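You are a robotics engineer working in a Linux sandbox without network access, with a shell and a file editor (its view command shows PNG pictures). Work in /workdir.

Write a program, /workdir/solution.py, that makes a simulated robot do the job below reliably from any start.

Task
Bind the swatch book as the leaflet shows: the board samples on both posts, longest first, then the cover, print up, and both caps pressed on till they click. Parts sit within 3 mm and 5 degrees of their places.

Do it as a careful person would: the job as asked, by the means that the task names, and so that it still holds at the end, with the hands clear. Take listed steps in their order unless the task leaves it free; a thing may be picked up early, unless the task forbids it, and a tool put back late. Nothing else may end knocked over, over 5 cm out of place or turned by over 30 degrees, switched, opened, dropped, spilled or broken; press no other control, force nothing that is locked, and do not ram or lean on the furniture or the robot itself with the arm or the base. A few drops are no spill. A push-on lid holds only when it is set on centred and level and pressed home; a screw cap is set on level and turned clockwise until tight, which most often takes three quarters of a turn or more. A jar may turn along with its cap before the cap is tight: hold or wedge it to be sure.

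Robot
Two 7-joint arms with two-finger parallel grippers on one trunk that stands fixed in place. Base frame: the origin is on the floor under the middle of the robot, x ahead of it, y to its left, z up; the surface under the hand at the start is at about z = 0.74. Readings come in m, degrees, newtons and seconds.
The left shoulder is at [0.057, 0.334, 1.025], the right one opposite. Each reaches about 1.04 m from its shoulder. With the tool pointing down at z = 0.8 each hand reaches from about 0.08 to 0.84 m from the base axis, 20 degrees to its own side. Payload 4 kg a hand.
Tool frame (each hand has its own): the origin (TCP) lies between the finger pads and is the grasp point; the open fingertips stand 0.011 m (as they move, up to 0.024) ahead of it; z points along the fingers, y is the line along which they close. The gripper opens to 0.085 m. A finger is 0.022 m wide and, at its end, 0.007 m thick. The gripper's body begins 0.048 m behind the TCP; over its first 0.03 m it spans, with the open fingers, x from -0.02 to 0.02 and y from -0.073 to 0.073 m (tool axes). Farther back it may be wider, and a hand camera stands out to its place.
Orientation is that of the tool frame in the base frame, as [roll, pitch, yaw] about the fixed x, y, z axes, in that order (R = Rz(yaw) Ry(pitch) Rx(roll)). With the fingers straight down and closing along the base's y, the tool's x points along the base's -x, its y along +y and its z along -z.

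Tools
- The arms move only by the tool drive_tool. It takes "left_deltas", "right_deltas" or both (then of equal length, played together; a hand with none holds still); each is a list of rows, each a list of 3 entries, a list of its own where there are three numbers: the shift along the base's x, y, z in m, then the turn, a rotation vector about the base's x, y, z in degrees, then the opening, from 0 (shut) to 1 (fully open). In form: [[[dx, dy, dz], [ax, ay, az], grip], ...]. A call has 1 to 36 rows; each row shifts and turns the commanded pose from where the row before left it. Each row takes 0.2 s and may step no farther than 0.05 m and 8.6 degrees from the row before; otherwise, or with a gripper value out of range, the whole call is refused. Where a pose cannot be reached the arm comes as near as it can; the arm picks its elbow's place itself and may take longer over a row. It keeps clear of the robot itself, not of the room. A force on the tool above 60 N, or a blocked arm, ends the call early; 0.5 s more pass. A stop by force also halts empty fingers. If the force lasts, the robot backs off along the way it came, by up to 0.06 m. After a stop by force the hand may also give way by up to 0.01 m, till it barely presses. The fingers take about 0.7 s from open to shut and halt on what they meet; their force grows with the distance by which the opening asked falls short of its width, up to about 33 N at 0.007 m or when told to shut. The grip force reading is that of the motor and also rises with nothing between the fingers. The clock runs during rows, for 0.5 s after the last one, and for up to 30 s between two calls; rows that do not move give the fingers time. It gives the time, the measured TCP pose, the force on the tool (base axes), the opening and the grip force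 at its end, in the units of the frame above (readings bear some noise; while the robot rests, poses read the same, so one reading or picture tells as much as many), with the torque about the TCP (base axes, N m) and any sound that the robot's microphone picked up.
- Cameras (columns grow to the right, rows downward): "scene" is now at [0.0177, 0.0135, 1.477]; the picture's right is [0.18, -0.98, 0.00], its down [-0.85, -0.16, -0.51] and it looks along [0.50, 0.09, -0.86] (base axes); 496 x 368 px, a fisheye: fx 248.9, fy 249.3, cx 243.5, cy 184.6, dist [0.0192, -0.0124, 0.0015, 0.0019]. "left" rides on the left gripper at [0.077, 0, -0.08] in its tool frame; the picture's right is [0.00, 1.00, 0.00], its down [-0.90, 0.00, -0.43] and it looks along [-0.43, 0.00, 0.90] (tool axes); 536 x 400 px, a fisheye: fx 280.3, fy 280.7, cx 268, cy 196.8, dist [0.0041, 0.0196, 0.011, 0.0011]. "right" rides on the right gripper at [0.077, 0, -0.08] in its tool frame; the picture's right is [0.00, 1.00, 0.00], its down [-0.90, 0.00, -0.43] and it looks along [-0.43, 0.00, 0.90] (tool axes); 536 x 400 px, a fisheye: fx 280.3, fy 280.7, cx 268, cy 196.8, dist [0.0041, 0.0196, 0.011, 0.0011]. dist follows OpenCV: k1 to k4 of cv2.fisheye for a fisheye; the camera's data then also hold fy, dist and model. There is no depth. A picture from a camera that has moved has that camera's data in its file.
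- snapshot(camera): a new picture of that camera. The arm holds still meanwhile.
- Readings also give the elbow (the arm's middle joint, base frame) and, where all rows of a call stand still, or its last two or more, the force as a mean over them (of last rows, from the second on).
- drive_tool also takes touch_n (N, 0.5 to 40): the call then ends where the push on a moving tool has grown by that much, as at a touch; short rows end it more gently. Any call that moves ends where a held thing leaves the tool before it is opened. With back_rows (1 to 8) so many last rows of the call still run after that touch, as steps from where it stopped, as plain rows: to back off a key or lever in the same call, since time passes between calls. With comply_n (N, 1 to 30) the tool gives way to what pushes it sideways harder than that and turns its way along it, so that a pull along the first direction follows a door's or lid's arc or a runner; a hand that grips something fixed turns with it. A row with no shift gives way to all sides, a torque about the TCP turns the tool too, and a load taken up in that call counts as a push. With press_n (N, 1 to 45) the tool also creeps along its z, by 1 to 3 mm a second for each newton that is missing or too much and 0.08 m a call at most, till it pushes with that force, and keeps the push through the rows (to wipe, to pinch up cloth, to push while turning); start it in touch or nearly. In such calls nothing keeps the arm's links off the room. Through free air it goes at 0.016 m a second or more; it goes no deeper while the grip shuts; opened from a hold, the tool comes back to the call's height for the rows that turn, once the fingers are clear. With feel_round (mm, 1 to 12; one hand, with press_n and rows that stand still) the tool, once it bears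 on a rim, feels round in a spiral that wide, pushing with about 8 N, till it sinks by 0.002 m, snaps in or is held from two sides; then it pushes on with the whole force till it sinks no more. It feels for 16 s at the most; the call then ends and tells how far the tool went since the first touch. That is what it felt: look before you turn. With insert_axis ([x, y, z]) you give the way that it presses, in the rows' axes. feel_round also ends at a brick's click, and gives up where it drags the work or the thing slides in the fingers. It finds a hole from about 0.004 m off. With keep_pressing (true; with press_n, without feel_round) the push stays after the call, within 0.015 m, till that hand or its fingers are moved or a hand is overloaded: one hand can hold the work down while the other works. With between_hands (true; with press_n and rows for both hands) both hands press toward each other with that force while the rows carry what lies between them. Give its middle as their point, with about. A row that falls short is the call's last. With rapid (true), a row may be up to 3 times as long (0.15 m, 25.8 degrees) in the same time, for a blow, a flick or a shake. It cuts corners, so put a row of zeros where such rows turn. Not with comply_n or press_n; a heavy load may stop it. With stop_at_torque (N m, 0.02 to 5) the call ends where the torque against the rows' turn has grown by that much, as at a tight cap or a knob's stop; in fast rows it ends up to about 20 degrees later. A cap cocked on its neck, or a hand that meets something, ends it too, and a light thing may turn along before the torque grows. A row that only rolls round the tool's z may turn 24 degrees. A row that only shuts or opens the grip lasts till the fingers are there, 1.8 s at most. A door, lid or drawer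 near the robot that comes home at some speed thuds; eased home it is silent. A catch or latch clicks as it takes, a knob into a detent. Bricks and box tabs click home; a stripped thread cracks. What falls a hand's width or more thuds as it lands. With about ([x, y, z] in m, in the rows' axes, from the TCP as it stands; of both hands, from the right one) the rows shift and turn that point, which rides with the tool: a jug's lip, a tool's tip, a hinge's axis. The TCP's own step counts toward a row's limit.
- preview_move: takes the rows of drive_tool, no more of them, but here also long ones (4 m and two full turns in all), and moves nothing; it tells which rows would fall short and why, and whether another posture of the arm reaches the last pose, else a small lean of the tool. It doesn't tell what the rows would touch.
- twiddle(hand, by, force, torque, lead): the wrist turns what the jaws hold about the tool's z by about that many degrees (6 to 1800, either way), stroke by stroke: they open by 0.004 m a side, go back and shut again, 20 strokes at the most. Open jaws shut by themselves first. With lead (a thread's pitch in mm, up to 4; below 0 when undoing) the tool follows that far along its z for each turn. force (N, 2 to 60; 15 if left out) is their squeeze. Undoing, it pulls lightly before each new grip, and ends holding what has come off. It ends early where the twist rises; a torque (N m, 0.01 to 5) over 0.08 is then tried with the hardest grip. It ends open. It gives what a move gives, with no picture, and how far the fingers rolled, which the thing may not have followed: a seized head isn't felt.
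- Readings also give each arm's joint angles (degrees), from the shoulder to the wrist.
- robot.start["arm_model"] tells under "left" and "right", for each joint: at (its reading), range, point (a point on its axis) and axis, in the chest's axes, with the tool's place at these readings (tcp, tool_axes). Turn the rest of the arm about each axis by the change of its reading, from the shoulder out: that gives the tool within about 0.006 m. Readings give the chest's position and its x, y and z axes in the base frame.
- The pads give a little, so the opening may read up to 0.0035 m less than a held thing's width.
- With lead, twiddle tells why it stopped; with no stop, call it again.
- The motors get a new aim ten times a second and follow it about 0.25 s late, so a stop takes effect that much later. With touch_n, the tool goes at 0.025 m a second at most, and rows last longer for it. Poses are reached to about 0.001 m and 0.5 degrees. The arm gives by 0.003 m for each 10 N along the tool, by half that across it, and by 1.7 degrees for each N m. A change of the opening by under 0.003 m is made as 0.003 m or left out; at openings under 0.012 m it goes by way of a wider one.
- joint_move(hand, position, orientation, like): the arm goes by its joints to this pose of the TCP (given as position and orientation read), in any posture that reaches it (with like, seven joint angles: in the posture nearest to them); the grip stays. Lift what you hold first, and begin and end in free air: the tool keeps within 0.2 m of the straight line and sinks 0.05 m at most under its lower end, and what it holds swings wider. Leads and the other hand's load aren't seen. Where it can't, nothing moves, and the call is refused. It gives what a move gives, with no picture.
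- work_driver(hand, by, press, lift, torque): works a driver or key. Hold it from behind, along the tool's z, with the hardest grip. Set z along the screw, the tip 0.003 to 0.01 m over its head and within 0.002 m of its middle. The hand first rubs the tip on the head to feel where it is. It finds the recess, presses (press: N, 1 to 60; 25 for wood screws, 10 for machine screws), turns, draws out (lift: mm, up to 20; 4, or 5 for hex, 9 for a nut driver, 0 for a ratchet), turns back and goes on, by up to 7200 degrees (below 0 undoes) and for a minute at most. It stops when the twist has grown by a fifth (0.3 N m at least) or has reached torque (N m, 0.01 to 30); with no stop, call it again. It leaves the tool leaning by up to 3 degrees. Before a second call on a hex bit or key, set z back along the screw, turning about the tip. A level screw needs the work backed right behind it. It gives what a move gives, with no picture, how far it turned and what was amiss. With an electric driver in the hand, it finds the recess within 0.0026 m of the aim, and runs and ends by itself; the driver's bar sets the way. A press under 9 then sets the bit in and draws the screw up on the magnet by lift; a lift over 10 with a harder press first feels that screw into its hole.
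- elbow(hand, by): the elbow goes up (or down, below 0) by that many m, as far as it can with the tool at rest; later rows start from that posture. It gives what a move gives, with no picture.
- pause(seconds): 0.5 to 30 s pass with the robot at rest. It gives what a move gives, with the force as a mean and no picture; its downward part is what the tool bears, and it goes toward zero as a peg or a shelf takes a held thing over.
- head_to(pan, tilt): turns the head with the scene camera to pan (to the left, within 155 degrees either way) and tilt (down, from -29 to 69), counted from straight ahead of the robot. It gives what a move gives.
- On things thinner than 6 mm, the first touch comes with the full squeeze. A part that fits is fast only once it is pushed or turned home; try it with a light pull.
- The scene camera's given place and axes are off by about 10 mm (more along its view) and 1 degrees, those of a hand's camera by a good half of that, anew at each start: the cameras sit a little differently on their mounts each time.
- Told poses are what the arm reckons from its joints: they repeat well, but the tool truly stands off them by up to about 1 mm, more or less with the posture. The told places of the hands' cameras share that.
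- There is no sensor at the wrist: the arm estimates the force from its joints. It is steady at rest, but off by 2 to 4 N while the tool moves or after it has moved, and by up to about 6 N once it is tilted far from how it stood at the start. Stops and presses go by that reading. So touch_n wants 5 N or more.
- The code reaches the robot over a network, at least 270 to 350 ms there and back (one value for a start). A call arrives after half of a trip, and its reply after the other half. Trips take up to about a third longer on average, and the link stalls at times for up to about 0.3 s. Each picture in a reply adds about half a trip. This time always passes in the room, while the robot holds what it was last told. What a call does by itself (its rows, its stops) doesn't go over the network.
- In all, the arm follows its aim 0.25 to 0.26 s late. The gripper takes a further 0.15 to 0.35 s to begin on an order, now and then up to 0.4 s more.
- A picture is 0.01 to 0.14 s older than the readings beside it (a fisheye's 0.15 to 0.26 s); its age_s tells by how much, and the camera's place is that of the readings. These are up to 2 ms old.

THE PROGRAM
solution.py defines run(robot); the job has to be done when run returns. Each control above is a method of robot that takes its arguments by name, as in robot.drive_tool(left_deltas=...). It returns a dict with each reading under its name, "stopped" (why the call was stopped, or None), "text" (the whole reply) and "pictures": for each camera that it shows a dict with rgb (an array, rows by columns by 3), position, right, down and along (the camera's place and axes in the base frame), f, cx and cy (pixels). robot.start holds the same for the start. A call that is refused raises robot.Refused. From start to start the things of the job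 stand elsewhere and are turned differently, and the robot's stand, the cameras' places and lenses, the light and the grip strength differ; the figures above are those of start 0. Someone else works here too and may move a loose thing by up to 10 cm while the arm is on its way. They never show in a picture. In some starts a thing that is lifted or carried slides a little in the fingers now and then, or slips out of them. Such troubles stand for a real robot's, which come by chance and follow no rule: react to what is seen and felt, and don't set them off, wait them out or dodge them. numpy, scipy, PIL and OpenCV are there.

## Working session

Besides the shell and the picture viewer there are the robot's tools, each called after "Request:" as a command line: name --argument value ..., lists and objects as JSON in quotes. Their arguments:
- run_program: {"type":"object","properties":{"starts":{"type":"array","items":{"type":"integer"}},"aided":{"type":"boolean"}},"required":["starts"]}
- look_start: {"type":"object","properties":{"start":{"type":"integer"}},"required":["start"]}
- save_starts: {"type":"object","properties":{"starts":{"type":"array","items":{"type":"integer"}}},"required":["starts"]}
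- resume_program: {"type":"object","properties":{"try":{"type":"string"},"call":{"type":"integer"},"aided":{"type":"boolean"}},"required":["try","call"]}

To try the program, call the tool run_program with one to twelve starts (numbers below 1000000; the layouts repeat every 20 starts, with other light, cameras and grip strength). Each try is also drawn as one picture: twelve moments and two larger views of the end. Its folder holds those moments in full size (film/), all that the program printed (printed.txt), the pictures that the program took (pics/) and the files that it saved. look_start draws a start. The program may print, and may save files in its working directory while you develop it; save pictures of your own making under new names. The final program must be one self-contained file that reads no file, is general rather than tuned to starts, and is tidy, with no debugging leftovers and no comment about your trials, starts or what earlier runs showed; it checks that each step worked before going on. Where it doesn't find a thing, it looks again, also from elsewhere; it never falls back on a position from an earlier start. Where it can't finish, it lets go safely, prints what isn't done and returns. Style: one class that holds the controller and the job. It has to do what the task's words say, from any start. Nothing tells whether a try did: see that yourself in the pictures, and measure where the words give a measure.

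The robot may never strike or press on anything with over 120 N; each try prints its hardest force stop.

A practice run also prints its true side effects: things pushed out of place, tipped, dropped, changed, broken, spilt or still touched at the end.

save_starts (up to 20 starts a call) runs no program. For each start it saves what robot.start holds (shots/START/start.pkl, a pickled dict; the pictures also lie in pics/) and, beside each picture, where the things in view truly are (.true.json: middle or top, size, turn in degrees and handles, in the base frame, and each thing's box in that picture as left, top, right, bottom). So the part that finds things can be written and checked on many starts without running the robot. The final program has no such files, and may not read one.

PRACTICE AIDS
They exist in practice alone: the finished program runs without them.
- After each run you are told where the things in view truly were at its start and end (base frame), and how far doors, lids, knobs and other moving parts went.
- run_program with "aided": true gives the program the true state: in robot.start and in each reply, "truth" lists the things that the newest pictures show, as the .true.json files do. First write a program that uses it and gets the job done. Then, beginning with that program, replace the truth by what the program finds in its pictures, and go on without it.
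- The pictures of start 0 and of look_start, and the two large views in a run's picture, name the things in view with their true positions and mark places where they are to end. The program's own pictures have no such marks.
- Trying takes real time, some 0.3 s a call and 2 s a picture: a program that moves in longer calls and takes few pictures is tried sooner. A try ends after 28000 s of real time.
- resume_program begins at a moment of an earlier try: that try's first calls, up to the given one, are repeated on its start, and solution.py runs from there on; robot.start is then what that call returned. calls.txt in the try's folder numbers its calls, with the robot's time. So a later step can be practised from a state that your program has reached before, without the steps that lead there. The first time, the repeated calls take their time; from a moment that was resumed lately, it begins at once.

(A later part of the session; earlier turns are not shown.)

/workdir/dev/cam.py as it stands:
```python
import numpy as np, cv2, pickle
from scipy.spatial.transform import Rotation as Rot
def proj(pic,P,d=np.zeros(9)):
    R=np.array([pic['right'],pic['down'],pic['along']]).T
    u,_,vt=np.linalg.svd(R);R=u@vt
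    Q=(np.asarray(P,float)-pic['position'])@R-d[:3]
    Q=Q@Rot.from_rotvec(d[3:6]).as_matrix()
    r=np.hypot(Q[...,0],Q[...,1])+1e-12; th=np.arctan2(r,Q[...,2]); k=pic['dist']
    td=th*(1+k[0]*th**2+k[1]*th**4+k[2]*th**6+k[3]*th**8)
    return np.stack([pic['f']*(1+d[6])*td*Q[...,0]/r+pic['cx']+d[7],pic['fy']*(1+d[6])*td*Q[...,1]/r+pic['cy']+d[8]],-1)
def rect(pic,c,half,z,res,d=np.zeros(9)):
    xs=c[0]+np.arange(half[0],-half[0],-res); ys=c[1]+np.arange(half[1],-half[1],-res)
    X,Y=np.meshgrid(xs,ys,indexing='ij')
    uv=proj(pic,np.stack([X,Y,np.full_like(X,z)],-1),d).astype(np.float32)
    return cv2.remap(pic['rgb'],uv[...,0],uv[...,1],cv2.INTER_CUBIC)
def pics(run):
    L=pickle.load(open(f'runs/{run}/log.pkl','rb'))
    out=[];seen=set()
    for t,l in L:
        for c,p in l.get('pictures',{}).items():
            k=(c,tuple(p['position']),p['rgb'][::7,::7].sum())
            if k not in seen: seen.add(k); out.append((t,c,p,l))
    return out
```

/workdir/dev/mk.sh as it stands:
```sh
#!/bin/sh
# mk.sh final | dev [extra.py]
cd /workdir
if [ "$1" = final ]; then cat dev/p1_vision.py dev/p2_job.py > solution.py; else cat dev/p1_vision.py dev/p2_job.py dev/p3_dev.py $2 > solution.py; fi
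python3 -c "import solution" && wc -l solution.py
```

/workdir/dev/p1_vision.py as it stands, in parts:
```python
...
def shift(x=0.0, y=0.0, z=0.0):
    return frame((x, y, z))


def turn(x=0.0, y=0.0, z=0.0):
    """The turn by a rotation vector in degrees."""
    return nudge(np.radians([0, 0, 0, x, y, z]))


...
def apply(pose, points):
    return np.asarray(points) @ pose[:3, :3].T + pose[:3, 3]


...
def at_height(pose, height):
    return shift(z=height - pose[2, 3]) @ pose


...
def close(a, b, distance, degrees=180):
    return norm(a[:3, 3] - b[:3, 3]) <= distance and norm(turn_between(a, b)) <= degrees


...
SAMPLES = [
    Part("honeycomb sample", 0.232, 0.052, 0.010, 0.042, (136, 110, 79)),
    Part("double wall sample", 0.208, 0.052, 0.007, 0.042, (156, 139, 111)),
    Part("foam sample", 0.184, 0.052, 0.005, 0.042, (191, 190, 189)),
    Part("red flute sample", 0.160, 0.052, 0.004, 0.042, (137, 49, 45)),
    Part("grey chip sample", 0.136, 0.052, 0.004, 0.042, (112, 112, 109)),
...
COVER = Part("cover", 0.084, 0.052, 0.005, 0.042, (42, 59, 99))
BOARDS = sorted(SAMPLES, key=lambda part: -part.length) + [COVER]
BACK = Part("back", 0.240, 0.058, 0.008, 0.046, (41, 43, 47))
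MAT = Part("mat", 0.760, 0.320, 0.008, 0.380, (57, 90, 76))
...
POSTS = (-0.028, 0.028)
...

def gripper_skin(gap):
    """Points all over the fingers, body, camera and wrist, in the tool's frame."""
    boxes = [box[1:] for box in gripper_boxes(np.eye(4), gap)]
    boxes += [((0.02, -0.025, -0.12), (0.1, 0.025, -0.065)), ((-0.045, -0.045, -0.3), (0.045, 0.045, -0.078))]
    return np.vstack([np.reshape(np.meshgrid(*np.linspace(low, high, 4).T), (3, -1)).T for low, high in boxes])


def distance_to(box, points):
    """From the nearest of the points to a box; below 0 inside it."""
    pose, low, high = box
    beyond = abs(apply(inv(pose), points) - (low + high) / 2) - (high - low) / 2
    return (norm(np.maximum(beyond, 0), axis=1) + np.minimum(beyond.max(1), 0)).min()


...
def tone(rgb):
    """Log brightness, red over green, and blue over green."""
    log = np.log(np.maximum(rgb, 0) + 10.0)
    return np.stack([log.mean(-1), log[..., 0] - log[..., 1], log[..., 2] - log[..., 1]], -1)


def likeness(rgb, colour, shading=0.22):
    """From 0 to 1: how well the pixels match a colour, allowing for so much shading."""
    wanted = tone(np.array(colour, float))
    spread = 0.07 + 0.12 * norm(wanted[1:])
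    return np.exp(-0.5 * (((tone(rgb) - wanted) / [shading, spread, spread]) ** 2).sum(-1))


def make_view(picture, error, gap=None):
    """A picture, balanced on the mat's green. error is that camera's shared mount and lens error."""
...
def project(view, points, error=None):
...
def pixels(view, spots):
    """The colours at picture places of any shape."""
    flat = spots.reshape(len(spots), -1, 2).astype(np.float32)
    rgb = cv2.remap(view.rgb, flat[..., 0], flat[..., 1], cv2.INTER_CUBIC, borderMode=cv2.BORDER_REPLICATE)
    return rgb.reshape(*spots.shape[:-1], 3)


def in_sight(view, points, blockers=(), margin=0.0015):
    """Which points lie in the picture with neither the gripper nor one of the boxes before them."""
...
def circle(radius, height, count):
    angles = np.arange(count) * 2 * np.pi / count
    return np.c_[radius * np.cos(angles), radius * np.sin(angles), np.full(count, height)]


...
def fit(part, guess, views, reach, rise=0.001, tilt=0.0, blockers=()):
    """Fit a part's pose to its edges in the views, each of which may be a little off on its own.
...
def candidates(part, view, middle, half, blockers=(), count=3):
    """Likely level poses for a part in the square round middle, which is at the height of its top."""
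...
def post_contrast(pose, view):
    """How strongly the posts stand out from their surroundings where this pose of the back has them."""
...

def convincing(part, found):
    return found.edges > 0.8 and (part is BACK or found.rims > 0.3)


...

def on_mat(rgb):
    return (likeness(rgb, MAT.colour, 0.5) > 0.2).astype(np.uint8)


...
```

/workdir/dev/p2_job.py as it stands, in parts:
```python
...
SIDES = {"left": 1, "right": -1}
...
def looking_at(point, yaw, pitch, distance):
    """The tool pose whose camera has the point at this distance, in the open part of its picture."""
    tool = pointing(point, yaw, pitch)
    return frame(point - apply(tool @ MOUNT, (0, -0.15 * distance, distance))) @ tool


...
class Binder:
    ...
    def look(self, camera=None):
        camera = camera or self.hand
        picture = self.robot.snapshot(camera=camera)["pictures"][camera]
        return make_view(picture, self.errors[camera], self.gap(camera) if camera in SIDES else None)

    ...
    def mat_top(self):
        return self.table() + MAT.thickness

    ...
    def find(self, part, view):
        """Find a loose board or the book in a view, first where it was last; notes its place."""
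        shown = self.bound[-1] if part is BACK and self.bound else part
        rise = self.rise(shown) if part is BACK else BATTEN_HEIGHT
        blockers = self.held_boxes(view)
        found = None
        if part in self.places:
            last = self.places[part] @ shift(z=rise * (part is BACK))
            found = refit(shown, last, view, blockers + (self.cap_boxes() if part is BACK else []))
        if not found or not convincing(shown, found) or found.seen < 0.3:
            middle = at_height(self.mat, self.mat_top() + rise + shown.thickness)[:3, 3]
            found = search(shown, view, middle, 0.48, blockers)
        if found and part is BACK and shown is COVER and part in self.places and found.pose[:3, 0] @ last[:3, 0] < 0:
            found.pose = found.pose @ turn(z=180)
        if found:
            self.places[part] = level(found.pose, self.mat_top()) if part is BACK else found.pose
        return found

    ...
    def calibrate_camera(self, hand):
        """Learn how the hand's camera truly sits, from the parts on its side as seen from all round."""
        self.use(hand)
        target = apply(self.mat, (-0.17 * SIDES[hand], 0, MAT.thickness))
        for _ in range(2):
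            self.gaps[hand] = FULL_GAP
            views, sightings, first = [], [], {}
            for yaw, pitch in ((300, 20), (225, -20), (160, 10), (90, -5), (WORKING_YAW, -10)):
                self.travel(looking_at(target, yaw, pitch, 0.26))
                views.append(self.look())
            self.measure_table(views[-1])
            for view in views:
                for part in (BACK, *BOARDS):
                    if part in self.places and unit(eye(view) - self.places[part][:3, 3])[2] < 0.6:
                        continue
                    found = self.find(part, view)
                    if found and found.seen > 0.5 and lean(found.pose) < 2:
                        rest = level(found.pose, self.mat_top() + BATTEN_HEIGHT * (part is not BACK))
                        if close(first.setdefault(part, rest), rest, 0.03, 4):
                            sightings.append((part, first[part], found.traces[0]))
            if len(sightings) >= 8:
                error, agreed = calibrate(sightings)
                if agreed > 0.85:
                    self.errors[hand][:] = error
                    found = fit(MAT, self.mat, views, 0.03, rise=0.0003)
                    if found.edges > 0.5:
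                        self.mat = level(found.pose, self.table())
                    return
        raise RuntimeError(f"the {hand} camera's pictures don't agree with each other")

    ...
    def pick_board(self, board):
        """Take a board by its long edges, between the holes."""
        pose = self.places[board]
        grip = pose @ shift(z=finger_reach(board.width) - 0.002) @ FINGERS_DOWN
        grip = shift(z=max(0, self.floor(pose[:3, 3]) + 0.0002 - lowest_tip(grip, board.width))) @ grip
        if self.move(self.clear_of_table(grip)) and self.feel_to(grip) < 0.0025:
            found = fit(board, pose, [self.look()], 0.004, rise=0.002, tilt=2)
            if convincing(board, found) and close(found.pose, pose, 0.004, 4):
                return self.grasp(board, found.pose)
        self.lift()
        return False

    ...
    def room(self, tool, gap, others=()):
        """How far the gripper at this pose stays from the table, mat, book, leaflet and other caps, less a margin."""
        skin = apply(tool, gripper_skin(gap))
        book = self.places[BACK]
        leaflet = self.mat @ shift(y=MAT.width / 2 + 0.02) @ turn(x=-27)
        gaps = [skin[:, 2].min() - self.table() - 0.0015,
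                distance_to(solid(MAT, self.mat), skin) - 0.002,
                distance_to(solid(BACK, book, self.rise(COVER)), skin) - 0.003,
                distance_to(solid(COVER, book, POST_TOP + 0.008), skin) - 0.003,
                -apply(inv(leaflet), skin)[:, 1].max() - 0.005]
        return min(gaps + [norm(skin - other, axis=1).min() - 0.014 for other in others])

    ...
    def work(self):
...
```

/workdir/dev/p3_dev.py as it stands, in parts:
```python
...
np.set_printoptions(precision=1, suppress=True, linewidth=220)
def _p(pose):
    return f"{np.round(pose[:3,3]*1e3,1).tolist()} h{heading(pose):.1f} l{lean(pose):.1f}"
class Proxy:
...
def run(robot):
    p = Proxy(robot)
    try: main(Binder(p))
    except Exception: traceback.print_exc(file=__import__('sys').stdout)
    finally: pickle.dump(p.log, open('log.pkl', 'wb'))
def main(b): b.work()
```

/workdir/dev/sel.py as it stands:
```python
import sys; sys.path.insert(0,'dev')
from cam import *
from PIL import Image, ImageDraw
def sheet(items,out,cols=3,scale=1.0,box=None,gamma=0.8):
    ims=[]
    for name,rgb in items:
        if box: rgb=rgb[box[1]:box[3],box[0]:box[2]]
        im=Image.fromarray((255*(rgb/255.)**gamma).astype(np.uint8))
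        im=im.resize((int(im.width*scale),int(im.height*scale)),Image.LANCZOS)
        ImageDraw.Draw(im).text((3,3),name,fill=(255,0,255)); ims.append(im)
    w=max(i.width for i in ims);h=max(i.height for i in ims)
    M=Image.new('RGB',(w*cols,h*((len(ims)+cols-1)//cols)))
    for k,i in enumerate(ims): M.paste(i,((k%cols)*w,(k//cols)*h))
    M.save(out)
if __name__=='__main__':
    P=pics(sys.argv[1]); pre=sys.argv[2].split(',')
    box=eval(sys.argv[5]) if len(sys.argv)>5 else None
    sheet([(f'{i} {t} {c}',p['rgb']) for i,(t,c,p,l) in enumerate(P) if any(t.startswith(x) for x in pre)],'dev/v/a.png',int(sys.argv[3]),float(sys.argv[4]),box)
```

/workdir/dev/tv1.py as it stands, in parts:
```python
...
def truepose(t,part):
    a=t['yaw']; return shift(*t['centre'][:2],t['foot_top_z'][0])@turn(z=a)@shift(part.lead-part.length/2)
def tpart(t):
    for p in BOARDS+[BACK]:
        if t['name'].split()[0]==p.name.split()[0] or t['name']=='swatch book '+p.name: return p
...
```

Request:
run_program --starts '[2,14,6]' --aided true

```text
start 2: the program ran to its end; ended at 123 s after 40 calls; force stops 0; side effects: none; picture: runs/007_start2/film.png
truly, at the start (base frame, m): honeycomb board sample middle [0.397, 0.25, 0.761], turned -88.0 degrees; double wall board sample middle [0.597, 0.25, 0.759], turned -92.0 degrees; foam board sample middle [0.397, -0.25, 0.758], turned -89.0 degrees; red flute board sample middle [0.597, -0.25, 0.758], turned -91.0 degrees; grey chip board sample middle [0.497, 0.25, 0.758], turned -87.0 degrees; gold foil board sample middle [0.497, -0.25, 0.758], turned -93.0 degrees; swatch book cover middle [0.387, 0.03, 0.758], turned -90.0 degrees; post cap middle [0.451, 0.098, 0.755], turned -57.0 degrees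; post cap middle [0.323, 0.104, 0.747], turned -109.0 degrees; swatch work board middle [0.497, 0.0, 0.748], turned -90.0 degrees; swatch book back middle [0.547, 0.0, 0.777], turned -90.0 degrees; swatch book leaflet middle [0.812, 0.107, 0.873], turned -89.0 degrees
truly, at the end (base frame, m): honeycomb board sample middle [0.397, 0.25, 0.761], turned -88.0 degrees; double wall board sample middle [0.597, 0.25, 0.759], turned -92.0 degrees; foam board sample middle [0.397, -0.25, 0.758], turned -89.0 degrees; red flute board sample middle [0.597, -0.25, 0.758], turned -91.0 degrees; grey chip board sample middle [0.497, 0.25, 0.758], turned -87.0 degrees; gold foil board sample middle [0.497, -0.25, 0.758], turned -93.0 degrees; swatch book cover middle [0.387, 0.03, 0.758], turned -90.0 degrees; post cap middle [0.451, 0.098, 0.755], turned -57.0 degrees; post cap middle [0.323, 0.104, 0.747], turned -109.0 degrees; yellow t-shirt middle [0.552, 0.709, 0.77], its own corners (two of the hem, then the upper outer ends) [[0.521, 0.696, 0.751], [0.546, 0.692, 0.741], [0.611, 0.624, 0.741], [0.528, 0.809, 0.742]], the middle of its top edge [0.597, 0.726, 0.742], 22% lying open
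(honeycomb sample, view) = [391.8, 174.4, 749.3] h91.3 l2.9 e0.81 r0.57 s0.81 m0.43 
< find (double wall sample, view) = [394.7, 330.5, 763.5] h-88.8 l1.2 e0.89 r0.70 s0.65 m0.27 
< find (grey chip sample, view) = [495.8, 281.8, 762.1] h-87.5 l1.3 e1.00 r0.75 s1.00 m0.22 
< find (cover, view) = [379.0, 30.7, 752.3] h87.9 l3.1 e0.91 r0.72 s1.00 m0.41 
< find (back, view) = [550.4, 76.2, 751.6] h-90.4 l0.0 e0.97 r0.00 s0.41 m0.25 
< find (honeycomb sample, view) = [398.7, 178.5, 753.0] h91.7 l6.1 e0.90 r0.55 s0.86 m0.37 
< find (double wall sample, view) = [399.3, 328.3, 763.8] h-88.5 l0.6 e0.92 r1.00 s0.84 m0.21 
< find (foam sample, view) = [680.8, 161.0, 756.6] h89.6 l2.1 e0.98 r0.68 s0.90 m0.23 
< find (red flute sample, view) = None 
< find (grey chip sample, view) = [500.6, 277.6, 762.3] h-87.6 l1.4 e1.00 r0.82 s1.00 m0.19 
< find (gold foil sample, view) = None 
< find (cover, view) = [387.6, 33.5, 758.3] h-90.7 l1.9 e1.00 r1.00 s0.56 m0.19 
< find (back, view) = [542.1, 69.9, 749.1] h-90.6 l0.0 e0.99 r0.00 s1.00 m0.29 
< find (honeycomb sample, view) = [389.4, 170.2, 751.7] h90.9 l1.7 e1.00 r0.40 s0.79 m0.28 
< find (double wall sample, view) = [389.7, 325.4, 762.4] h-88.7 l0.5 e0.88 r0.95 s0.64 m0.27 
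< find (foam sample, view) = [387.6, -198.6, 759.1] h-89.6 l1.4 e1.00 r1.00 s0.79 m0.08 
< find (grey chip sample, view) = [491.9, 276.8, 763.7] h-87.5 l1.0 e1.00 r0.93 s0.73 m0.19 
< find (cover, view) = [380.1, 31.5, 760.4] h88.4 l1.5 e1.00 r1.00 s0.59 m0.06 
< calibrate n15 t[ 5.  -5.8  5.9] r[0.03, -0.1, -0.4] f-0.71% c[-0.1 -2.3] ok0.955
< calibrate_camera (left) = None [496.1, 1.0, 739.6] h-90.2 l0.0
  #35 t112.7 l [ 549.3  500.2 1100.3] [-179.8    0.    90.1] F[ 0.9 -0.2  0.1] gap 0.0 J[-7, 30, 24, 58, -12, 94, -63]  
  #36 t114.0 l [ 550.3  500.6 1100.1] [179.7  -0.1  90.1] F[ 0.4 -0.7 -0.9] gap 0.0 J[-7, 30, 24, 59, -12, 94, -63]  
  #37 t116.9 l [ 549.4  722.  1099.3] [179.7  -0.1  90.1] F[ 1.1  0.3 -0.5] gap 0.0 J[-38, 55, 13, 7, -12, 118, -50]  ['left hand out of reach, approached as far as the arm can: row 6 (row 6: joint 6 at its end (1 is at the shoulder); short by 0.018 m and 0.0 degrees)']
  #38 t118.5 l [ 549.1  681.8 1099.5] [179.7  -0.1  90.1] F[ 0.2  0.4 -1. ] gap 0.0 J[-34, 45, 8, 29, -6, 106, -52]  
  #39 t119.8 l [ 549.8  642.5 1099.5] [179.7  -0.2  90.1] F[-0.2  1.  -0.3] gap 0.0 J[-30, 40, 8, 39, -5, 101, -55]  
  #40 t122.4 l [ 400.   419.2 1020. ] [179.7  -0.2  90.1] F[ 0.2  0.4 -0.9] gap 0.0 J[-12, 8, 3, 103, 0, 69, -75]

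start 14: the program ran to its end; ended at 130 s after 41 calls; force stops 0; side effects: none; picture: runs/007_start14/film.png
truly, at the start (base frame, m): honeycomb board sample middle [0.297, 0.15, 0.761], turned -88.0 degrees; double wall board sample middle [0.497, 0.15, 0.759], turned -92.0 degrees; foam board sample middle [0.297, -0.35, 0.758], turned -89.0 degrees; red flute board sample middle [0.497, -0.35, 0.758], turned -91.0 degrees; grey chip board sample middle [0.397, 0.15, 0.758], turned -87.0 degrees; gold foil board sample middle [0.397, -0.35, 0.758], turned -93.0 degrees; swatch book cover middle [0.287, -0.07, 0.758], turned -90.0 degrees; post cap middle [0.344, -0.08, 0.755], turned 17.0 degrees; post cap middle [0.4, -0.269, 0.755], turned -97.0 degrees; swatch book leaflet middle [0.694, 0.01, 0.873], turned -87.0 degrees; swatch book back middle [0.447, -0.1, 0.777], turned -90.0 degrees; swatch work board middle [0.397, -0.1, 0.748], turned -90.0 degrees
truly, at the end (base frame, m): honeycomb board sample middle [0.297, 0.15, 0.761], turned -88.0 degrees; double wall board sample middle [0.497, 0.15, 0.759], turned -92.0 degrees; foam board sample middle [0.297, -0.35, 0.758], turned -89.0 degrees; red flute board sample middle [0.497, -0.35, 0.758], turned -91.0 degrees; grey chip board sample middle [0.397, 0.15, 0.758], turned -87.0 degrees; gold foil board sample middle [0.397, -0.35, 0.758], turned -93.0 degrees; swatch book cover middle [0.287, -0.07, 0.758], turned -90.0 degrees; post cap middle [0.344, -0.08, 0.755], turned 17.0 degrees; post cap middle [0.4, -0.269, 0.755], turned -97.0 degrees; yellow t-shirt middle [0.451, 0.609, 0.77], its own corners (two of the hem, then the upper outer ends) [[0.421, 0.597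, 0.751], [0.446, 0.592, 0.741], [0.511, 0.524, 0.741], [0.427, 0.71, 0.742]], the middle of its top edge [0.497, 0.627, 0.742], 22% lying open; swatch book back middle [0.447, -0.1, 0.777], turned -90.0 degrees; swatch work board middle [0.397, -0.1, 0.748], turned -90.0 degrees
00 s1.00 m0.14 
< find (honeycomb sample, view) = [295.3, 224.5, 753.4] h-88.3 l2.5 e1.00 r0.90 s0.70 m0.10 
< find (double wall sample, view) = [295.7, 224.6, 757.1] h-88.9 l1.8 e0.84 r1.00 s0.67 m0.27 
< find (grey chip sample, view) = [396.6, 176.2, 754.2] h-87.1 l0.5 e1.00 r1.00 s1.00 m0.10 
< find (cover, view) = [285.8, -70.8, 752.1] h-89.9 l0.8 e1.00 r0.93 s1.00 m0.15 
< find (back, view) = [447.8, -24.0, 745.8] h-90.1 l0.0 e1.00 r0.00 s0.40 m0.11 
< find (honeycomb sample, view) = [294.1, 228.6, 751.5] h-88.5 l0.6 e0.99 r1.00 s0.85 m0.11 
< find (double wall sample, view) = [294.1, 229.1, 754.3] h-88.4 l0.5 e0.89 r1.00 s0.84 m0.22 
< find (foam sample, view) = None 
< find (red flute sample, view) = None 
< find (grey chip sample, view) = [396.9, 178.1, 754.0] h-87.1 l0.2 e1.00 r1.00 s1.00 m0.13 
< find (gold foil sample, view) = None 
< find (cover, view) = [286.8, -67.9, 753.5] h-90.2 l0.4 e1.00 r1.00 s0.55 m0.10 
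< find (back, view) = [448.9, -28.7, 745.0] h-90.2 l0.0 e1.00 r0.00 s1.00 m0.17 
< find (honeycomb sample, view) = [295.4, 223.0, 752.1] h-87.9 l1.7 e0.99 r1.00 s0.67 m0.10 
< find (double wall sample, view) = [294.8, 223.3, 754.1] h-88.4 l0.4 e0.83 r1.00 s0.65 m0.27 
< find (grey chip sample, view) = [397.6, 175.2, 755.1] h-87.1 l0.3 e1.00 r1.00 s0.73 m0.16 
< find (cover, view) = [286.7, -74.4, 750.7] h-90.0 l1.0 e1.00 r1.00 s0.79 m0.12 
< calibrate n17 t[ 0.7 -1.4 -1.2] r[0.24, -0.02, -0.11] f-0.43% c[ 0.9 -2.2] ok0.995
< calibrate_camera (left) = None [398.5, -99.4, 739.9] h-90.1 l0.0
  #35 t118.8 l [ 549.7  501.3 1098.5] [179.9  -0.1  90.2] F[2.7 0.7 0.8] gap 0.0 J[-8, 29, 22, 59, -11, 93, -63]  
  #36 t120.0 l [ 550.1  499.5 1100.5] [-179.7   -0.1   89.7] F[0.8 0.8 0.6] gap 0.0 J[-8, 30, 22, 58, -10, 94, -63]  
  #37 t121.3 l [ 550.1  499.4 1100. ] [179.8  -0.1  90.2] F[ 1.3  1.5 -0.1] gap 0.0 J[-8, 29, 22, 59, -11, 94, -64]  
  #38 t124.3 l [ 549.8  721.7 1099.2] [179.8  -0.2  90.2] F[ 0.2 -0.6  1.3] gap 0.0 J[-38, 56, 6, 7, -5, 118, -51]  ['left hand out of reach, approached as far as the arm can: row 6 (row 6: joint 6 at its end (1 is at the shoulder); short by 0.018 m and 0.0 degrees)']
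  #39 t125.6 l [ 549.3  682.  1098.7] [179.9  -0.2  90.2] F[ 0.3 -0.1  2.1] gap 0.0 J[-34, 45, 6, 28, -4, 106, -53]  
  #40 t126.9 l [ 549.8  641.5 1098.7] [179.8  -0.2  90.2] F[1.2 0.4 0.1] gap 0.0 J[-31, 40, 6, 39, -4, 101, -56]  
  #41 t129.4 l [ 399.5  420.4 1020.6] [179.8  -0.2  90.2] F[1.6 0.7 2.3] gap 0.0 J[-15, 8, 0, 103, 0, 69, -75]

start 6: the program ran to its end; ended at 113 s after 40 calls; force stops 0; side effects: none; picture: runs/007_start6/film.png
truly, at the start (base frame, m): honeycomb board sample middle [0.347, 0.35, 0.761], turned -88.0 degrees; double wall board sample middle [0.547, 0.35, 0.759], turned -92.0 degrees; foam board sample middle [0.347, -0.15, 0.758], turned -89.0 degrees; red flute board sample middle [0.547, -0.15, 0.758], turned -91.0 degrees; grey chip board sample middle [0.447, 0.35, 0.758], turned -87.0 degrees; gold foil board sample middle [0.447, -0.15, 0.758], turned -93.0 degrees; swatch book cover middle [0.337, 0.13, 0.758], turned -90.0 degrees; post cap middle [0.409, 0.146, 0.755], turned 8.0 degrees; post cap middle [0.256, 0.201, 0.747], turned -46.0 degrees; swatch work board middle [0.447, 0.1, 0.748], turned -90.0 degrees; swatch book back middle [0.497, 0.1, 0.777], turned -90.0 degrees; yellow t-shirt middle [0.502, 0.809, 0.77], its own corners (two of the hem, then the upper outer ends) [[0.471, 0.796, 0.751], [0.496, 0.792, 0.741], [0.561, 0.724, 0.741], [0.478, 0.909, 0.742]], the middle of its top edge [0.547, 0.826, 0.742], 22% lying open
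truly, at the end (base frame, m): honeycomb board sample middle [0.347, 0.35, 0.761], turned -88.0 degrees; double wall board sample middle [0.547, 0.35, 0.759], turned -92.0 degrees; foam board sample middle [0.347, -0.15, 0.758], turned -89.0 degrees; red flute board sample middle [0.547, -0.15, 0.758], turned -91.0 degrees; grey chip board sample middle [0.447, 0.35, 0.758], turned -87.0 degrees; gold foil board sample middle [0.447, -0.15, 0.758], turned -93.0 degrees; swatch book cover middle [0.337, 0.13, 0.758], turned -90.0 degrees; post cap middle [0.409, 0.146, 0.755], turned 8.0 degrees; post cap middle [0.256, 0.201, 0.747], turned -46.0 degrees; swatch work board middle [0.447, 0.1, 0.748], turned -90.0 degrees; swatch book back middle [0.497, 0.1, 0.777], turned -90.0 degrees
 374.6, 754.0] h-87.0 l0.8 e1.00 r1.00 s1.00 m0.10 
< find (back, view) = [496.2, 175.5, 745.0] h-90.1 l0.0 e1.00 r0.00 s1.00 m0.09 
< find (honeycomb sample, view) = [344.0, 425.9, 754.1] h-88.3 l2.0 e1.00 r0.80 s0.70 m0.11 
< find (double wall sample, view) = [344.7, 425.5, 758.2] h-88.5 l1.6 e0.83 r1.00 s0.67 m0.30 
< find (grey chip sample, view) = [445.5, 377.5, 754.2] h-87.1 l1.0 e1.00 r1.00 s1.00 m0.11 
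< find (cover, view) = [333.9, 130.1, 751.6] h-89.8 l0.9 e0.99 r0.93 s1.00 m0.17 
< find (back, view) = [498.7, 176.7, 744.6] h-90.2 l0.0 e1.00 r0.00 s0.41 m0.14 
< find (honeycomb sample, view) = [345.5, 428.2, 754.1] h-88.3 l1.3 e0.99 r1.00 s0.85 m0.11 
< find (double wall sample, view) = [346.1, 426.5, 758.5] h-88.2 l1.0 e0.85 r1.00 s0.84 m0.27 
< find (foam sample, view) = None 
< find (red flute sample, view) = None 
< find (grey chip sample, view) = [447.6, 377.6, 756.0] h-86.9 l0.9 e1.00 r1.00 s1.00 m0.15 
< find (gold foil sample, view) = None 
< find (cover, view) = [337.3, 132.5, 751.9] h-89.8 l0.6 e1.00 r1.00 s0.55 m0.09 
< find (back, view) = [496.7, 169.7, 746.6] h-90.1 l0.0 e1.00 r0.00 s1.00 m0.12 
< find (honeycomb sample, view) = [342.8, 421.1, 750.0] h-87.7 l1.5 e0.99 r1.00 s0.69 m0.11 
< find (double wall sample, view) = [344.6, 421.3, 756.3] h-88.4 l1.7 e0.83 r1.00 s0.66 m0.28 
< find (grey chip sample, view) = [445.6, 373.3, 754.8] h-87.2 l0.3 e1.00 r1.00 s0.83 m0.16 
< find (cover, view) = [334.5, 123.7, 751.6] h89.9 l0.2 e1.00 r1.00 s0.76 m0.15 
< calibrate n16 t[ 3.  -0.6 -0.5] r[0.7, -0.17, -0.08] f-0.76% c[ 1.1 -2.3] ok0.997
< calibrate_camera (left) = None [447.5, 99.9, 739.8] h-90.2 l0.0
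  #35 t103.6 l [ 549.6  501.1 1099.6] [179.7   0.   90.1] F[0.9 1.4 1.7] gap 0.0 J[-5, 30, 28, 59, -14, 94, -61]  
  #36 t104.8 l [ 551.1  499.6 1100.5] [-179.8    0.    90.1] F[0.  1.  1.1] gap 0.0 J[-5, 30, 28, 58, -14, 95, -62]  
  #37 t107.8 l [ 549.8  720.3 1099.3] [179.9  -0.1  90.4] F[1.1 0.2 1.3] gap 0.0 J[-38, 56, 3, 7, -3, 118, -51]  ['left hand out of reach, approached as far as the arm can: row 6 (row 6: joint 6 at its end (1 is at the shoulder); short by 0.019 m and 0.0 degrees)']
  #38 t109.1 l [ 549.4  680.6 1099.1] [-180.    -0.2   90.4] F[1.  1.5 0. ] gap 0.0 J[-35, 45, 3, 28, -2, 106, -54]  
  #39 t110.3 l [ 549.5  640.6 1099.5] [-180.    -0.2   90.4] F[0.8 1.8 0.4] gap 0.0 J[-31, 40, 3, 39, -2, 101, -57]  
  #40 t112.8 l [ 399.5  419.2 1019.7] [180.   -0.2  89.8] F[ 1.6 -0.1  0.6] gap 0.0 J[-17, 8, -3, 103, 1, 69, -76]
```

```bash
cd /workdir; wc -l dev/p1_vision.py dev/p2_job.py; cat > dev/lg.py <<'E'
import sys,pickle; sys.path.insert(0,'dev')
from sel import sheet
def log(run): 
    import glob
    return pickle.load(open(glob.glob(f'runs/{run}*/log.pkl')[0] if not glob.glob(f'runs/{run}/log.pkl') else f'runs/{run}/log.pkl','rb'))
def shots(run):
    out=[];last=None
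    for i,(n,kw,r) in enumerate(log(run)):
        if isinstance(r,dict) and 'left_position' in r: last=r
        if n=='snapshot': out.append((i,kw['camera'],r['pictures'][kw['camera']],last,r))
    return out
if __name__=='__main__':
    a,b=map(int,sys.argv[2].split('-')); box=eval(sys.argv[5]) if len(sys.argv)>5 else None
    sheet([(f'#{i} {c}',p['rgb']) for i,c,p,l,r in shots(sys.argv[1]) if a<=i<=b],'dev/v/a.png',int(sys.argv[3]),float(sys.argv[4]),box)
E
python3 dev/lg.py 007_start2 0-99 4 0.75; grep -v "^< find" runs/007_start2/printed.txt | cut -c1-150 | head -24; head -18 runs/007_start2/printed.txt | grep find
```

```text
  557 dev/p1_vision.py
  668 dev/p2_job.py
 1225 total
  #1 t1.7 l [ 380.2  380.2 1079.9] [-180.     0.  -179.9] F[1.1 0.6 0. ] gap 85.1 J[110, -46, 63, 100, 41, 102, 133]  
  #2 t5.0 r [ 379.8 -380.4 1080.4] [-179.9    0.  -180. ] F[0.2 1.4 1.1] gap 85.1 J[-75, 12, -78, 97, 12, 81, 175]  
  #3 t16.3 l [ 399.7  419.7 1020.2] [179.9  -0.2  89.7] F[ 0.2 -0.3 -0.3] gap 85.1 J[13, 8, 32, 104, -4, 69, -69]  
  #4 t20.9 r [ 399.6 -420.1 1019.9] [-179.8    0.1   90.2] F[-0.8  0.9  1.1] gap 85.1 J[-17, 8, -2, 103, 0, 69, 105]  
  #5 snapshot {'camera': 'scene'} 
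< survey () = None [488.5, 4.0, 740.0] h-90.4 l0.0
> calibrate_camera (right)
  #6 t28.0 r [ 517.3 -216.5  910.7] [179.9 -20.1 119.7] F[-2.4 -0.1  2.1] gap 85.1 J[-6, 36, -14, 86, -11, 67, 119]  
  #7 snapshot {'camera': 'right'} 
  #8 t32.7 r [ 528.4 -125.1  909.9] [179.8  20.   45.1] F[-0.6 -0.5  1. ] gap 85.1 J[34, 49, 16, 62, -4, 90, 24]  
  #9 snapshot {'camera': 'right'} 
  #10 t37.0 r [ 459.5 -156.3  919. ] [-179.8  -10.1  -20.1] F[1.1 0.1 0. ] gap 85.1 J[54, 23, 34, 108, -8, 45, -37]  
  #11 snapshot {'camera': 'right'} 
  #12 t40.8 r [ 486.8 -181.4  919.6] [180.    5.2 -90.2] F[-1.3  2.   0.3] gap 85.1 J[47, 31, 46, 100, -31, 62, -79]  
  #13 snapshot {'camera': 'right'} 
  #14 t47.3 r [ 487.  -135.3  917.3] [180.    9.7  90.4] F[ 0.8  0.5 -0.3] gap 85.1 J[33, 32, 6, 89, 6, 64, 59]  
  #15 snapshot {'camera': 'right'} 
  #16 t50.1 r [487.4 -59.6 840. ] [-179.7    0.3   90.1] F[-0.9 -0.3 -0.4] gap 0.0 J[33, 39, 0, 90, 0, 51, 58]  
  #17 t53.4 r [487.4 -60.7 783.4] [-179.9    0.    90.5] F[-0.6  1.1  2.7] gap 0.0 J[32, 44, 0, 93, 0, 42, 58] {'touch_n': 6} 
  #18 t57.6 r [486.7 -59.8 772.1] [-180.     0.    90.5] F[-1.   0.4  2.7] gap 0.0 J[32, 46, 0, 94, 0, 41, 58] {'touch_n': 6} ["stopped in row 16 (rig
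  #19 t59.1 r [487.  -60.3 839.5] [179.7  -0.2  90.5] F[-1.1  0.   0.6] gap 0.0 J[32, 39, -1, 92, 1, 49, 58]  
< measure_table (view) = None [488.5, 4.0, 739.9] h-90.4 l0.0
< calibrate n19 t[ 0.5 -1.7 -0.3] r[0.94, 0.21, -0.56] f-1.22% c[-0.3 -1.5] ok0.965
< calibrate_camera (right) = None [496.5, -1.1, 739.9] h-89.9 l0.0
< find (back, view) = None 
< find (honeycomb sample, view) = [392.9, 328.2, 752.9] h-87.6 l4.0 e1.00 r0.75 s1.00 m0.17 
< find (double wall sample, view) = [597.3, 313.2, 749.8] h-93.3 l1.9 e1.00 r0.93 s1.00 m0.13 
< find (foam sample, view) = [390.1, -192.5, 753.6] h-88.8 l1.2 e1.00 r1.00 s1.00 m0.08 
< find (red flute sample, view) = [589.9, -205.9, 752.7] h-90.2 l2.0 e0.99 r0.90 s1.00 m0.14 
< find (grey chip sample, view) = [492.1, 277.1, 752.1] h-87.9 l2.0 e1.00 r0.97 s1.00 m0.08 
< find (gold foil sample, view) = [489.5, -228.1, 754.5] h-93.4 l0.5 e1.00 r1.00 s1.00 m0.09 
< find (cover, view) = [381.7, 34.3, 752.2] h88.8 l1.7 e1.00 r0.88 s1.00 m0.17 
```

View /workdir/dev/v/a.png

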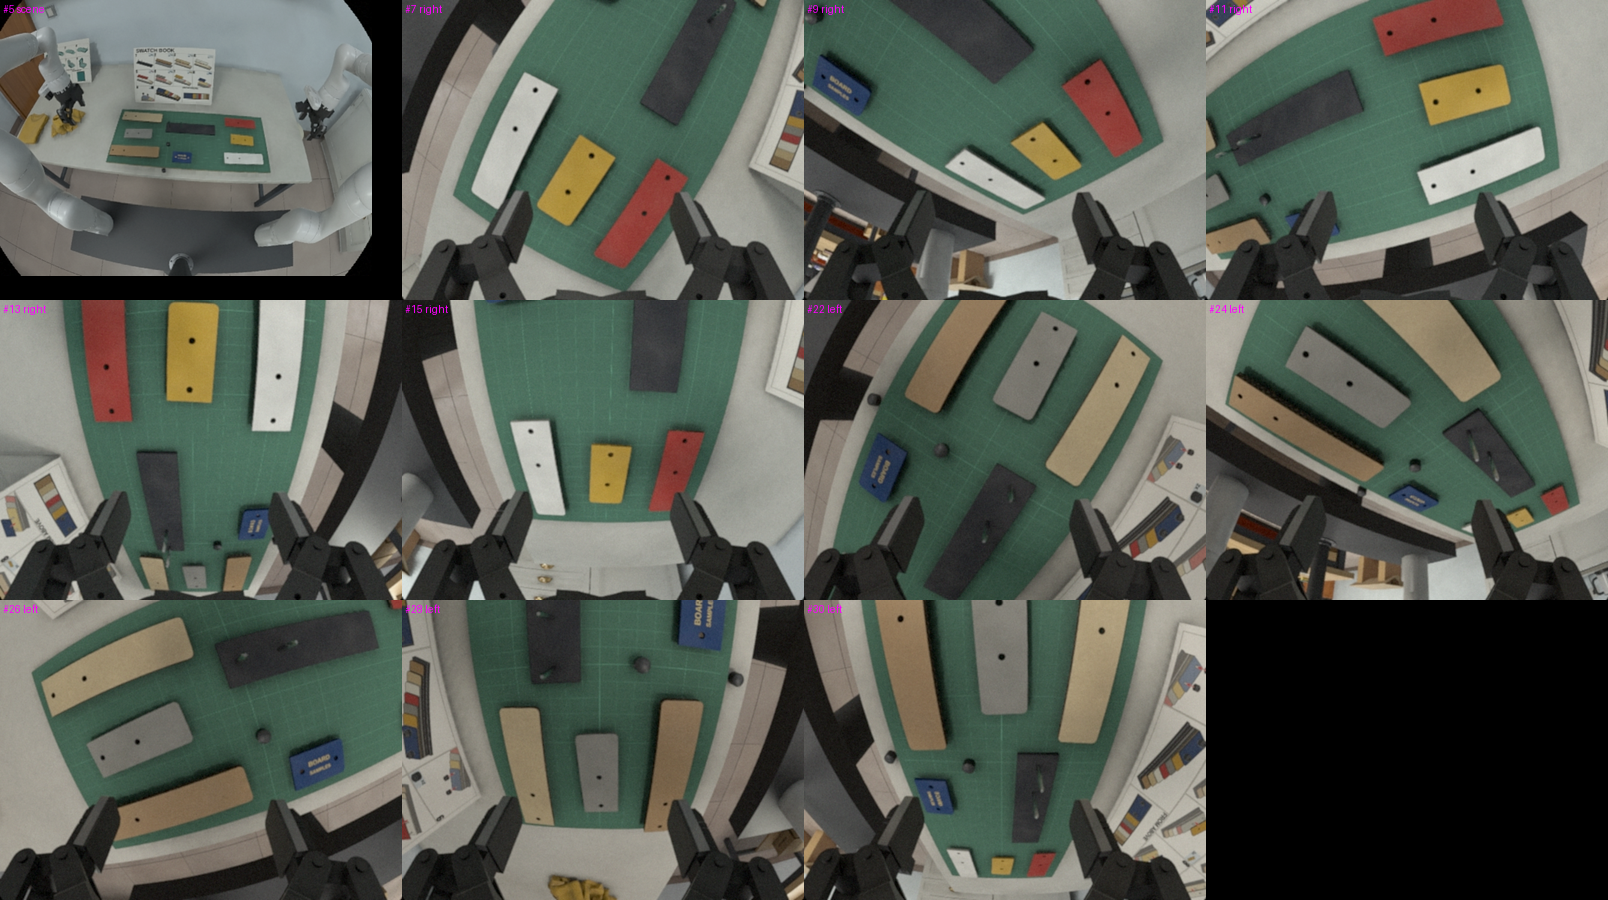

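```bash
cd /workdir; python3 - <<'E'
s=open('dev/p1_vision.py').read()
a=s.index("def convincing(part"); b=s.index("def on_mat(")
s=s[:a]+'''def hole_contrast(part, pose, view, blockers=()):
    """How strongly the less distinct of the holes in sight stands out from the board round it."""
    contrasts = []
    for x in POSTS:
        place = pose @ shift(x, 0, part.thickness)
        if in_sight(view, place[None, :3, 3], blockers)[0]:
            hole, ring = (tone(pixels(view, project(view, apply(place, points)))) for points in (
                np.vstack([circle(0.001, 0, 6), circle(0.003, 0, 12)]), circle(0.008, 0, 16)))
            contrasts.append(np.percentile(norm(hole - np.median(ring, axis=0), axis=1), 75))
    return min(contrasts, default=0.0)


def looks_like(part, pose, view, blockers=()):
    """Whether the face of a board at this pose is nearer in colour to that board than to any other."""
    face = apply(pose, [(x, y, part.thickness) for x in np.linspace(0.006, part.length - 0.006, 20) - part.lead
                        for y in (-0.017, 0.017)])
    clear = in_sight(view, face, blockers)
    if not clear.any():
        return False
    colour = np.median(pixels(view, project(view, face[clear])), axis=0)
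    return part is max(BOARDS, key=lambda board: likeness(colour, board.colour, 0.5))


def refit(part, guess, view, blockers=()):
    """Fit a board or the bare back near a guess; None unless it convinces.

    Only its round corners tell which way the cover lies.
    """
    guesses = [guess, guess @ turn(z=180)] if part is COVER else [guess]
    found = min((fit(part, pose, [view], 0.008, rise=0.006, tilt=0 if part is BACK else 2, blockers=blockers)
                 for pose in guesses), key=lambda found: found.miss)
    if found.edges < 0.8 or found.seen < 0.3:
        return None
    if part in BOARDS and not looks_like(part, found.pose, view, blockers):
        return None
    if part in SAMPLES and hole_contrast(part, found.pose, view, blockers) < 0.16:
        return None
    return found


def search(part, view, middle, half, blockers=()):
    """The best fit of a board or of the bare back in the square round middle, or None."""
    best, best_merit = None, 0
    for guess in candidates(part, view, middle, half, blockers):
        found = refit(part, guess, view, blockers)
        if found and found.seen > 0.55:
            proof = 4 * post_contrast(found.pose, view) if part is BACK else 1 - found.miss
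            merit = (found.edges + proof) * np.sqrt(found.seen)
            if proof > 0.35 and merit > best_merit:
                best, best_merit = found, merit
    return best


'''+s[b:]
open('dev/p1_vision.py','w').write(s)
E
cat > dev/tv7.py <<'E'
import sys,json,pickle,time,collections; sys.path.insert(0,'dev')
from draw import *
from tv1 import truepose,tpart
import lg
np.set_printoptions(precision=2,suppress=True,linewidth=200)
R=collections.defaultdict(list)
def do(v,truth,tag):
    for t in truth:
        p=tpart(t)
        if p is None or p is BACK: continue
        g=truepose(t,p); f=fit(p,g,[v],0.03 if v.gap is None else 0.012,rise=0.008,tilt=2)
        if f.edges<0.9 or f.seen<0.6: continue
        fl=f.pose@shift(p.length-2*p.lead)@turn(z=180)
        face = apply(f.pose, [(x, y, p.thickness) for x in np.linspace(0.006, p.length - 0.006, 20) - p.lead for y in (-0.017, 0.017)])
        col=np.median(pixels(v,project(v,face[in_sight(v,face)])),axis=0)
        R[p.name,v.gap is None].append((hole_contrast(p,f.pose,v),hole_contrast(p,fl,v),looks_like(p,f.pose,v),*(tone(col)-tone(np.array(p.colour,float)))))
for i in range(20):
    s=pickle.load(open(f'shots/{i}/start.pkl','rb'))
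    for c in('left','right','scene'):
        do(make_view(s['pictures'][c],np.zeros(9),s.get(c+'_finger_gap')),json.load(open(f'shots/{i}/pics/000_{c}.true.json'))['things'],i)
for r in('007_start2','007_start6','007_start14'):
    for i,c,p,l,q in lg.shots(r): do(make_view(p,np.zeros(9),l.get(c+'_finger_gap')),q['truth'],r)
for t,c,p,l in pics('005_start0'):
    if t.startswith(('after:','side:','pre:')): do(make_view(p,np.zeros(9),l.get(c+'_finger_gap')),l['truth'],t)
for k in sorted(R):
    a=np.array(R[k],float); print(k,len(a),'hole',np.percentile(a[:,0],[0,5,50]),'flip',np.percentile(a[:,1],[50,95,100]),'id',a[:,2].mean().round(2),'tone',a[:,3:].min(0),a[:,3:].max(0))
E
python3 dev/tv7.py
```

```text
('cover', False) 60 hole [0.38 0.48 0.72] flip [0.72 1.7  1.78] id 1.0 tone [-0.35 -0.09 -0.01] [ 0.06 -0.02  0.04]
('cover', True) 23 hole [0.4  0.49 0.64] flip [0.64 0.74 0.84] id 1.0 tone [-0.16 -0.07 -0.04] [ 0.03 -0.    0.06]
('double wall sample', False) 46 hole [0.09 0.41 1.3 ] flip [0.01 0.02 0.03] id 1.0 tone [-0.08 -0.04 -0.01] [0.21 0.02 0.02]
('double wall sample', True) 23 hole [0.13 0.17 0.27] flip [0.01 0.01 0.02] id 1.0 tone [-0.06 -0.06 -0.01] [ 0.17 -0.    0.02]
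('foam sample', False) 36 hole [0.27 0.61 1.75] flip [0.01 0.02 0.02] id 1.0 tone [-0.14 -0.03 -0.02] [0.14 0.01 0.01]
('foam sample', True) 23 hole [0.24 0.25 0.33] flip [0.01 0.01 0.01] id 1.0 tone [-0.02 -0.04 -0.02] [0.12 0.   0.01]
('gold foil sample', False) 45 hole [0.38 0.64 1.4 ] flip [0.02 0.03 0.04] id 1.0 tone [-0.17 -0.06 -0.04] [0.25 0.02 0.28]
('gold foil sample', True) 23 hole [0.21 0.23 0.43] flip [0.02 0.03 0.04] id 1.0 tone [-0.02 -0.05 -0.  ] [0.09 0.   0.09]
('grey chip sample', False) 47 hole [0.51 0.55 1.5 ] flip [0.02 0.03 0.03] id 1.0 tone [-0.09 -0.03 -0.01] [0.2  0.02 0.02]
('grey chip sample', True) 23 hole [0.07 0.16 0.26] flip [0.01 0.02 0.02] id 1.0 tone [-0.09 -0.03 -0.01] [0.16 0.   0.01]
('honeycomb sample', False) 34 hole [0.03 0.05 1.64] flip [0.02 0.03 0.03] id 0.97 tone [-0.08 -0.09 -0.02] [0.23 0.03 0.08]
('honeycomb sample', True) 23 hole [0.18 0.18 0.33] flip [0.01 0.02 0.02] id 1.0 tone [-0.1  -0.04 -0.02] [0.11 0.   0.01]
('red flute sample', False) 53 hole [0.08 0.36 0.86] flip [0.03 0.05 0.09] id 1.0 tone [-0.14 -0.09 -0.02] [0.2  0.07 0.04]
('red flute sample', True) 23 hole [0.06 0.06 0.1 ] flip [0.03 0.04 0.08] id 1.0 tone [-0.1  -0.12 -0.03] [ 0.1  -0.02 -0.  ]
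```

```bash
cd /workdir; python3 - <<'E'
s=open('dev/p1_vision.py').read()
s=s.replace("blockers) < 0.16:","blockers) < 0.1:")
s=s.replace('''def gripper_skin(gap):''','''def leaflet_box(mat):
    """The space behind the mat where the leaflet leans."""
    return mat @ shift(y=MAT.width / 2 + 0.02) @ turn(x=-27), np.array([-0.6, 0, -0.2]), np.array([0.6, 0.5, 0.3])


def gripper_skin(gap):''')
open('dev/p1_vision.py','w').write(s)
s=open('dev/p2_job.py').read()
s=s.replace('''        if not found or not convincing(shown, found) or found.seen < 0.3:
            middle = at_height(self.mat, self.mat_top() + rise + shown.thickness)[:3, 3]
            found = search(shown, view, middle, 0.48, blockers)
''','''        if not found:
            middle = at_height(self.mat, self.mat_top() + rise + shown.thickness)[:3, 3]
            found = search(shown, view, middle, 0.48, blockers + [leaflet_box(self.mat @ shift(y=0.02))])
''')
s=s.replace('''            found = fit(board, pose, [self.look()], 0.004, rise=0.002, tilt=2)
            if convincing(board, found) and close(found.pose, pose, 0.004, 4):
''','''            found = refit(board, pose, self.look())
            if found and close(found.pose, pose, 0.004, 4):
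''')
s=s.replace('''        leaflet = self.mat @ shift(y=MAT.width / 2 + 0.02) @ turn(x=-27)
''','')
s=s.replace("-apply(inv(leaflet), skin)[:, 1].max() - 0.005]","distance_to(leaflet_box(self.mat), skin) - 0.005]")
s=s.replace("target = apply(self.mat, (-0.17 * SIDES[hand], 0, MAT.thickness))","target = apply(self.mat, (-0.2 * SIDES[hand], 0, MAT.thickness))")
s=s.replace("looking_at(target, yaw, pitch, 0.26)","looking_at(target, yaw, pitch, 0.29)")
s=s.replace("(0, -0.15 * distance, distance)","(0, -0.1 * distance, distance)")
open('dev/p2_job.py','w').write(s)
s=open('dev/p3_dev.py').read()
s=s.replace("def _p(pose):","""_say = print; _out = []
def print(*a):
    _out.append(' '.join(map(str, a)))
    if _out[-1].startswith(('The swatch', 'Stopped', 'Traceback')): _say(_out[-1])
def _p(pose):""")
s=s.replace("traceback.print_exc(file=__import__('sys').stdout)","print(traceback.format_exc())")
s=s.replace("finally: pickle.dump(p.log, open('log.pkl', 'wb'))","finally: pickle.dump(p.log, open('log.pkl', 'wb')); open('debug.txt', 'w').write('\\n'.join(_out) + '\\n')")
open('dev/p3_dev.py','w').write(s)
E
cat > dev/replay.py <<'E'
import sys,pickle,time; sys.path.insert(0,'dev'); sys.path.insert(0,'.')
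import lg, solution as S
class Done(BaseException): pass
class Fake:
    class Refused(Exception): pass
    def __init__(s,L): s.L=L; s.i=0; s.start=L[0][2]
    def __getattr__(s,name):
        def call(**kw):
            s.i+=1
            if s.i>=len(s.L) or s.L[s.i][0]!=name: raise Done(f'diverged at {s.i}: {name}')
            r=s.L[s.i][2]
            if isinstance(r,str): raise s.Refused(r)
            return r
        return call
def replay(run,upto=None):
    L=lg.log(run); b=S.Binder(S.Proxy(Fake(L[:upto+1] if upto else L))); S._out.clear()
    try: b.work()
    except Done as e: S._out.append(str(e))
    return b
if __name__=='__main__':
    replay(sys.argv[1],int(sys.argv[2]) if len(sys.argv)>2 else None); print('\n'.join(S._out))
E
dev/mk.sh dev; time python3 dev/replay.py 007_start2 | grep -v "^  #" | cut -c1-130 | tail -42
```

```text
1317 solution.py
< find (back, view) = None 
< find (honeycomb sample, view) = [392.9, 328.2, 752.9] h-87.6 l4.0 e1.00 r0.75 s1.00 m0.17 
< find (double wall sample, view) = [597.3, 313.2, 749.8] h-93.3 l1.9 e1.00 r0.93 s1.00 m0.13 
< find (foam sample, view) = [390.1, -192.5, 753.6] h-88.8 l1.2 e1.00 r1.00 s1.00 m0.08 
< find (red flute sample, view) = None 
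< find (grey chip sample, view) = [492.1, 277.1, 752.1] h-87.9 l2.0 e1.00 r0.97 s1.00 m0.08 
< find (gold foil sample, view) = [489.5, -228.1, 754.5] h-93.4 l0.5 e1.00 r1.00 s1.00 m0.09 
< find (cover, view) = [381.7, 34.3, 752.2] h88.8 l1.7 e1.00 r0.88 s1.00 m0.17 
< survey () = None [488.5, 4.0, 740.0] h-90.4 l0.0
> calibrate_camera (right)
diverged at 7: drive_tool
real	0m5.037s
user	0m5.098s
sys	0m0.391s
```

```bash
cd /workdir; python3 - <<'E'
s=open('dev/replay.py').read()
s=s.replace('''            s.i+=1
            if s.i>=len(s.L) or s.L[s.i][0]!=name: raise Done(f'diverged at {s.i}: {name}')
            r=s.L[s.i][2]
''','''            if s.i+1>=len(s.L): raise Done('end of log')
            if name=='drive_tool' and s.L[s.i+1][0]=='snapshot': return s.last
            s.i+=1
            while name=='snapshot' and s.i+1<len(s.L) and s.L[s.i][0]!=name: s.i+=1
            if s.L[s.i][0]!=name: raise Done(f'diverged at {s.i}: {name}')
            r=s.L[s.i][2]
            if name in('drive_tool','joint_move'): s.last=r
''')
open('dev/replay.py','w').write(s)
E
```

```text
(no output)
```

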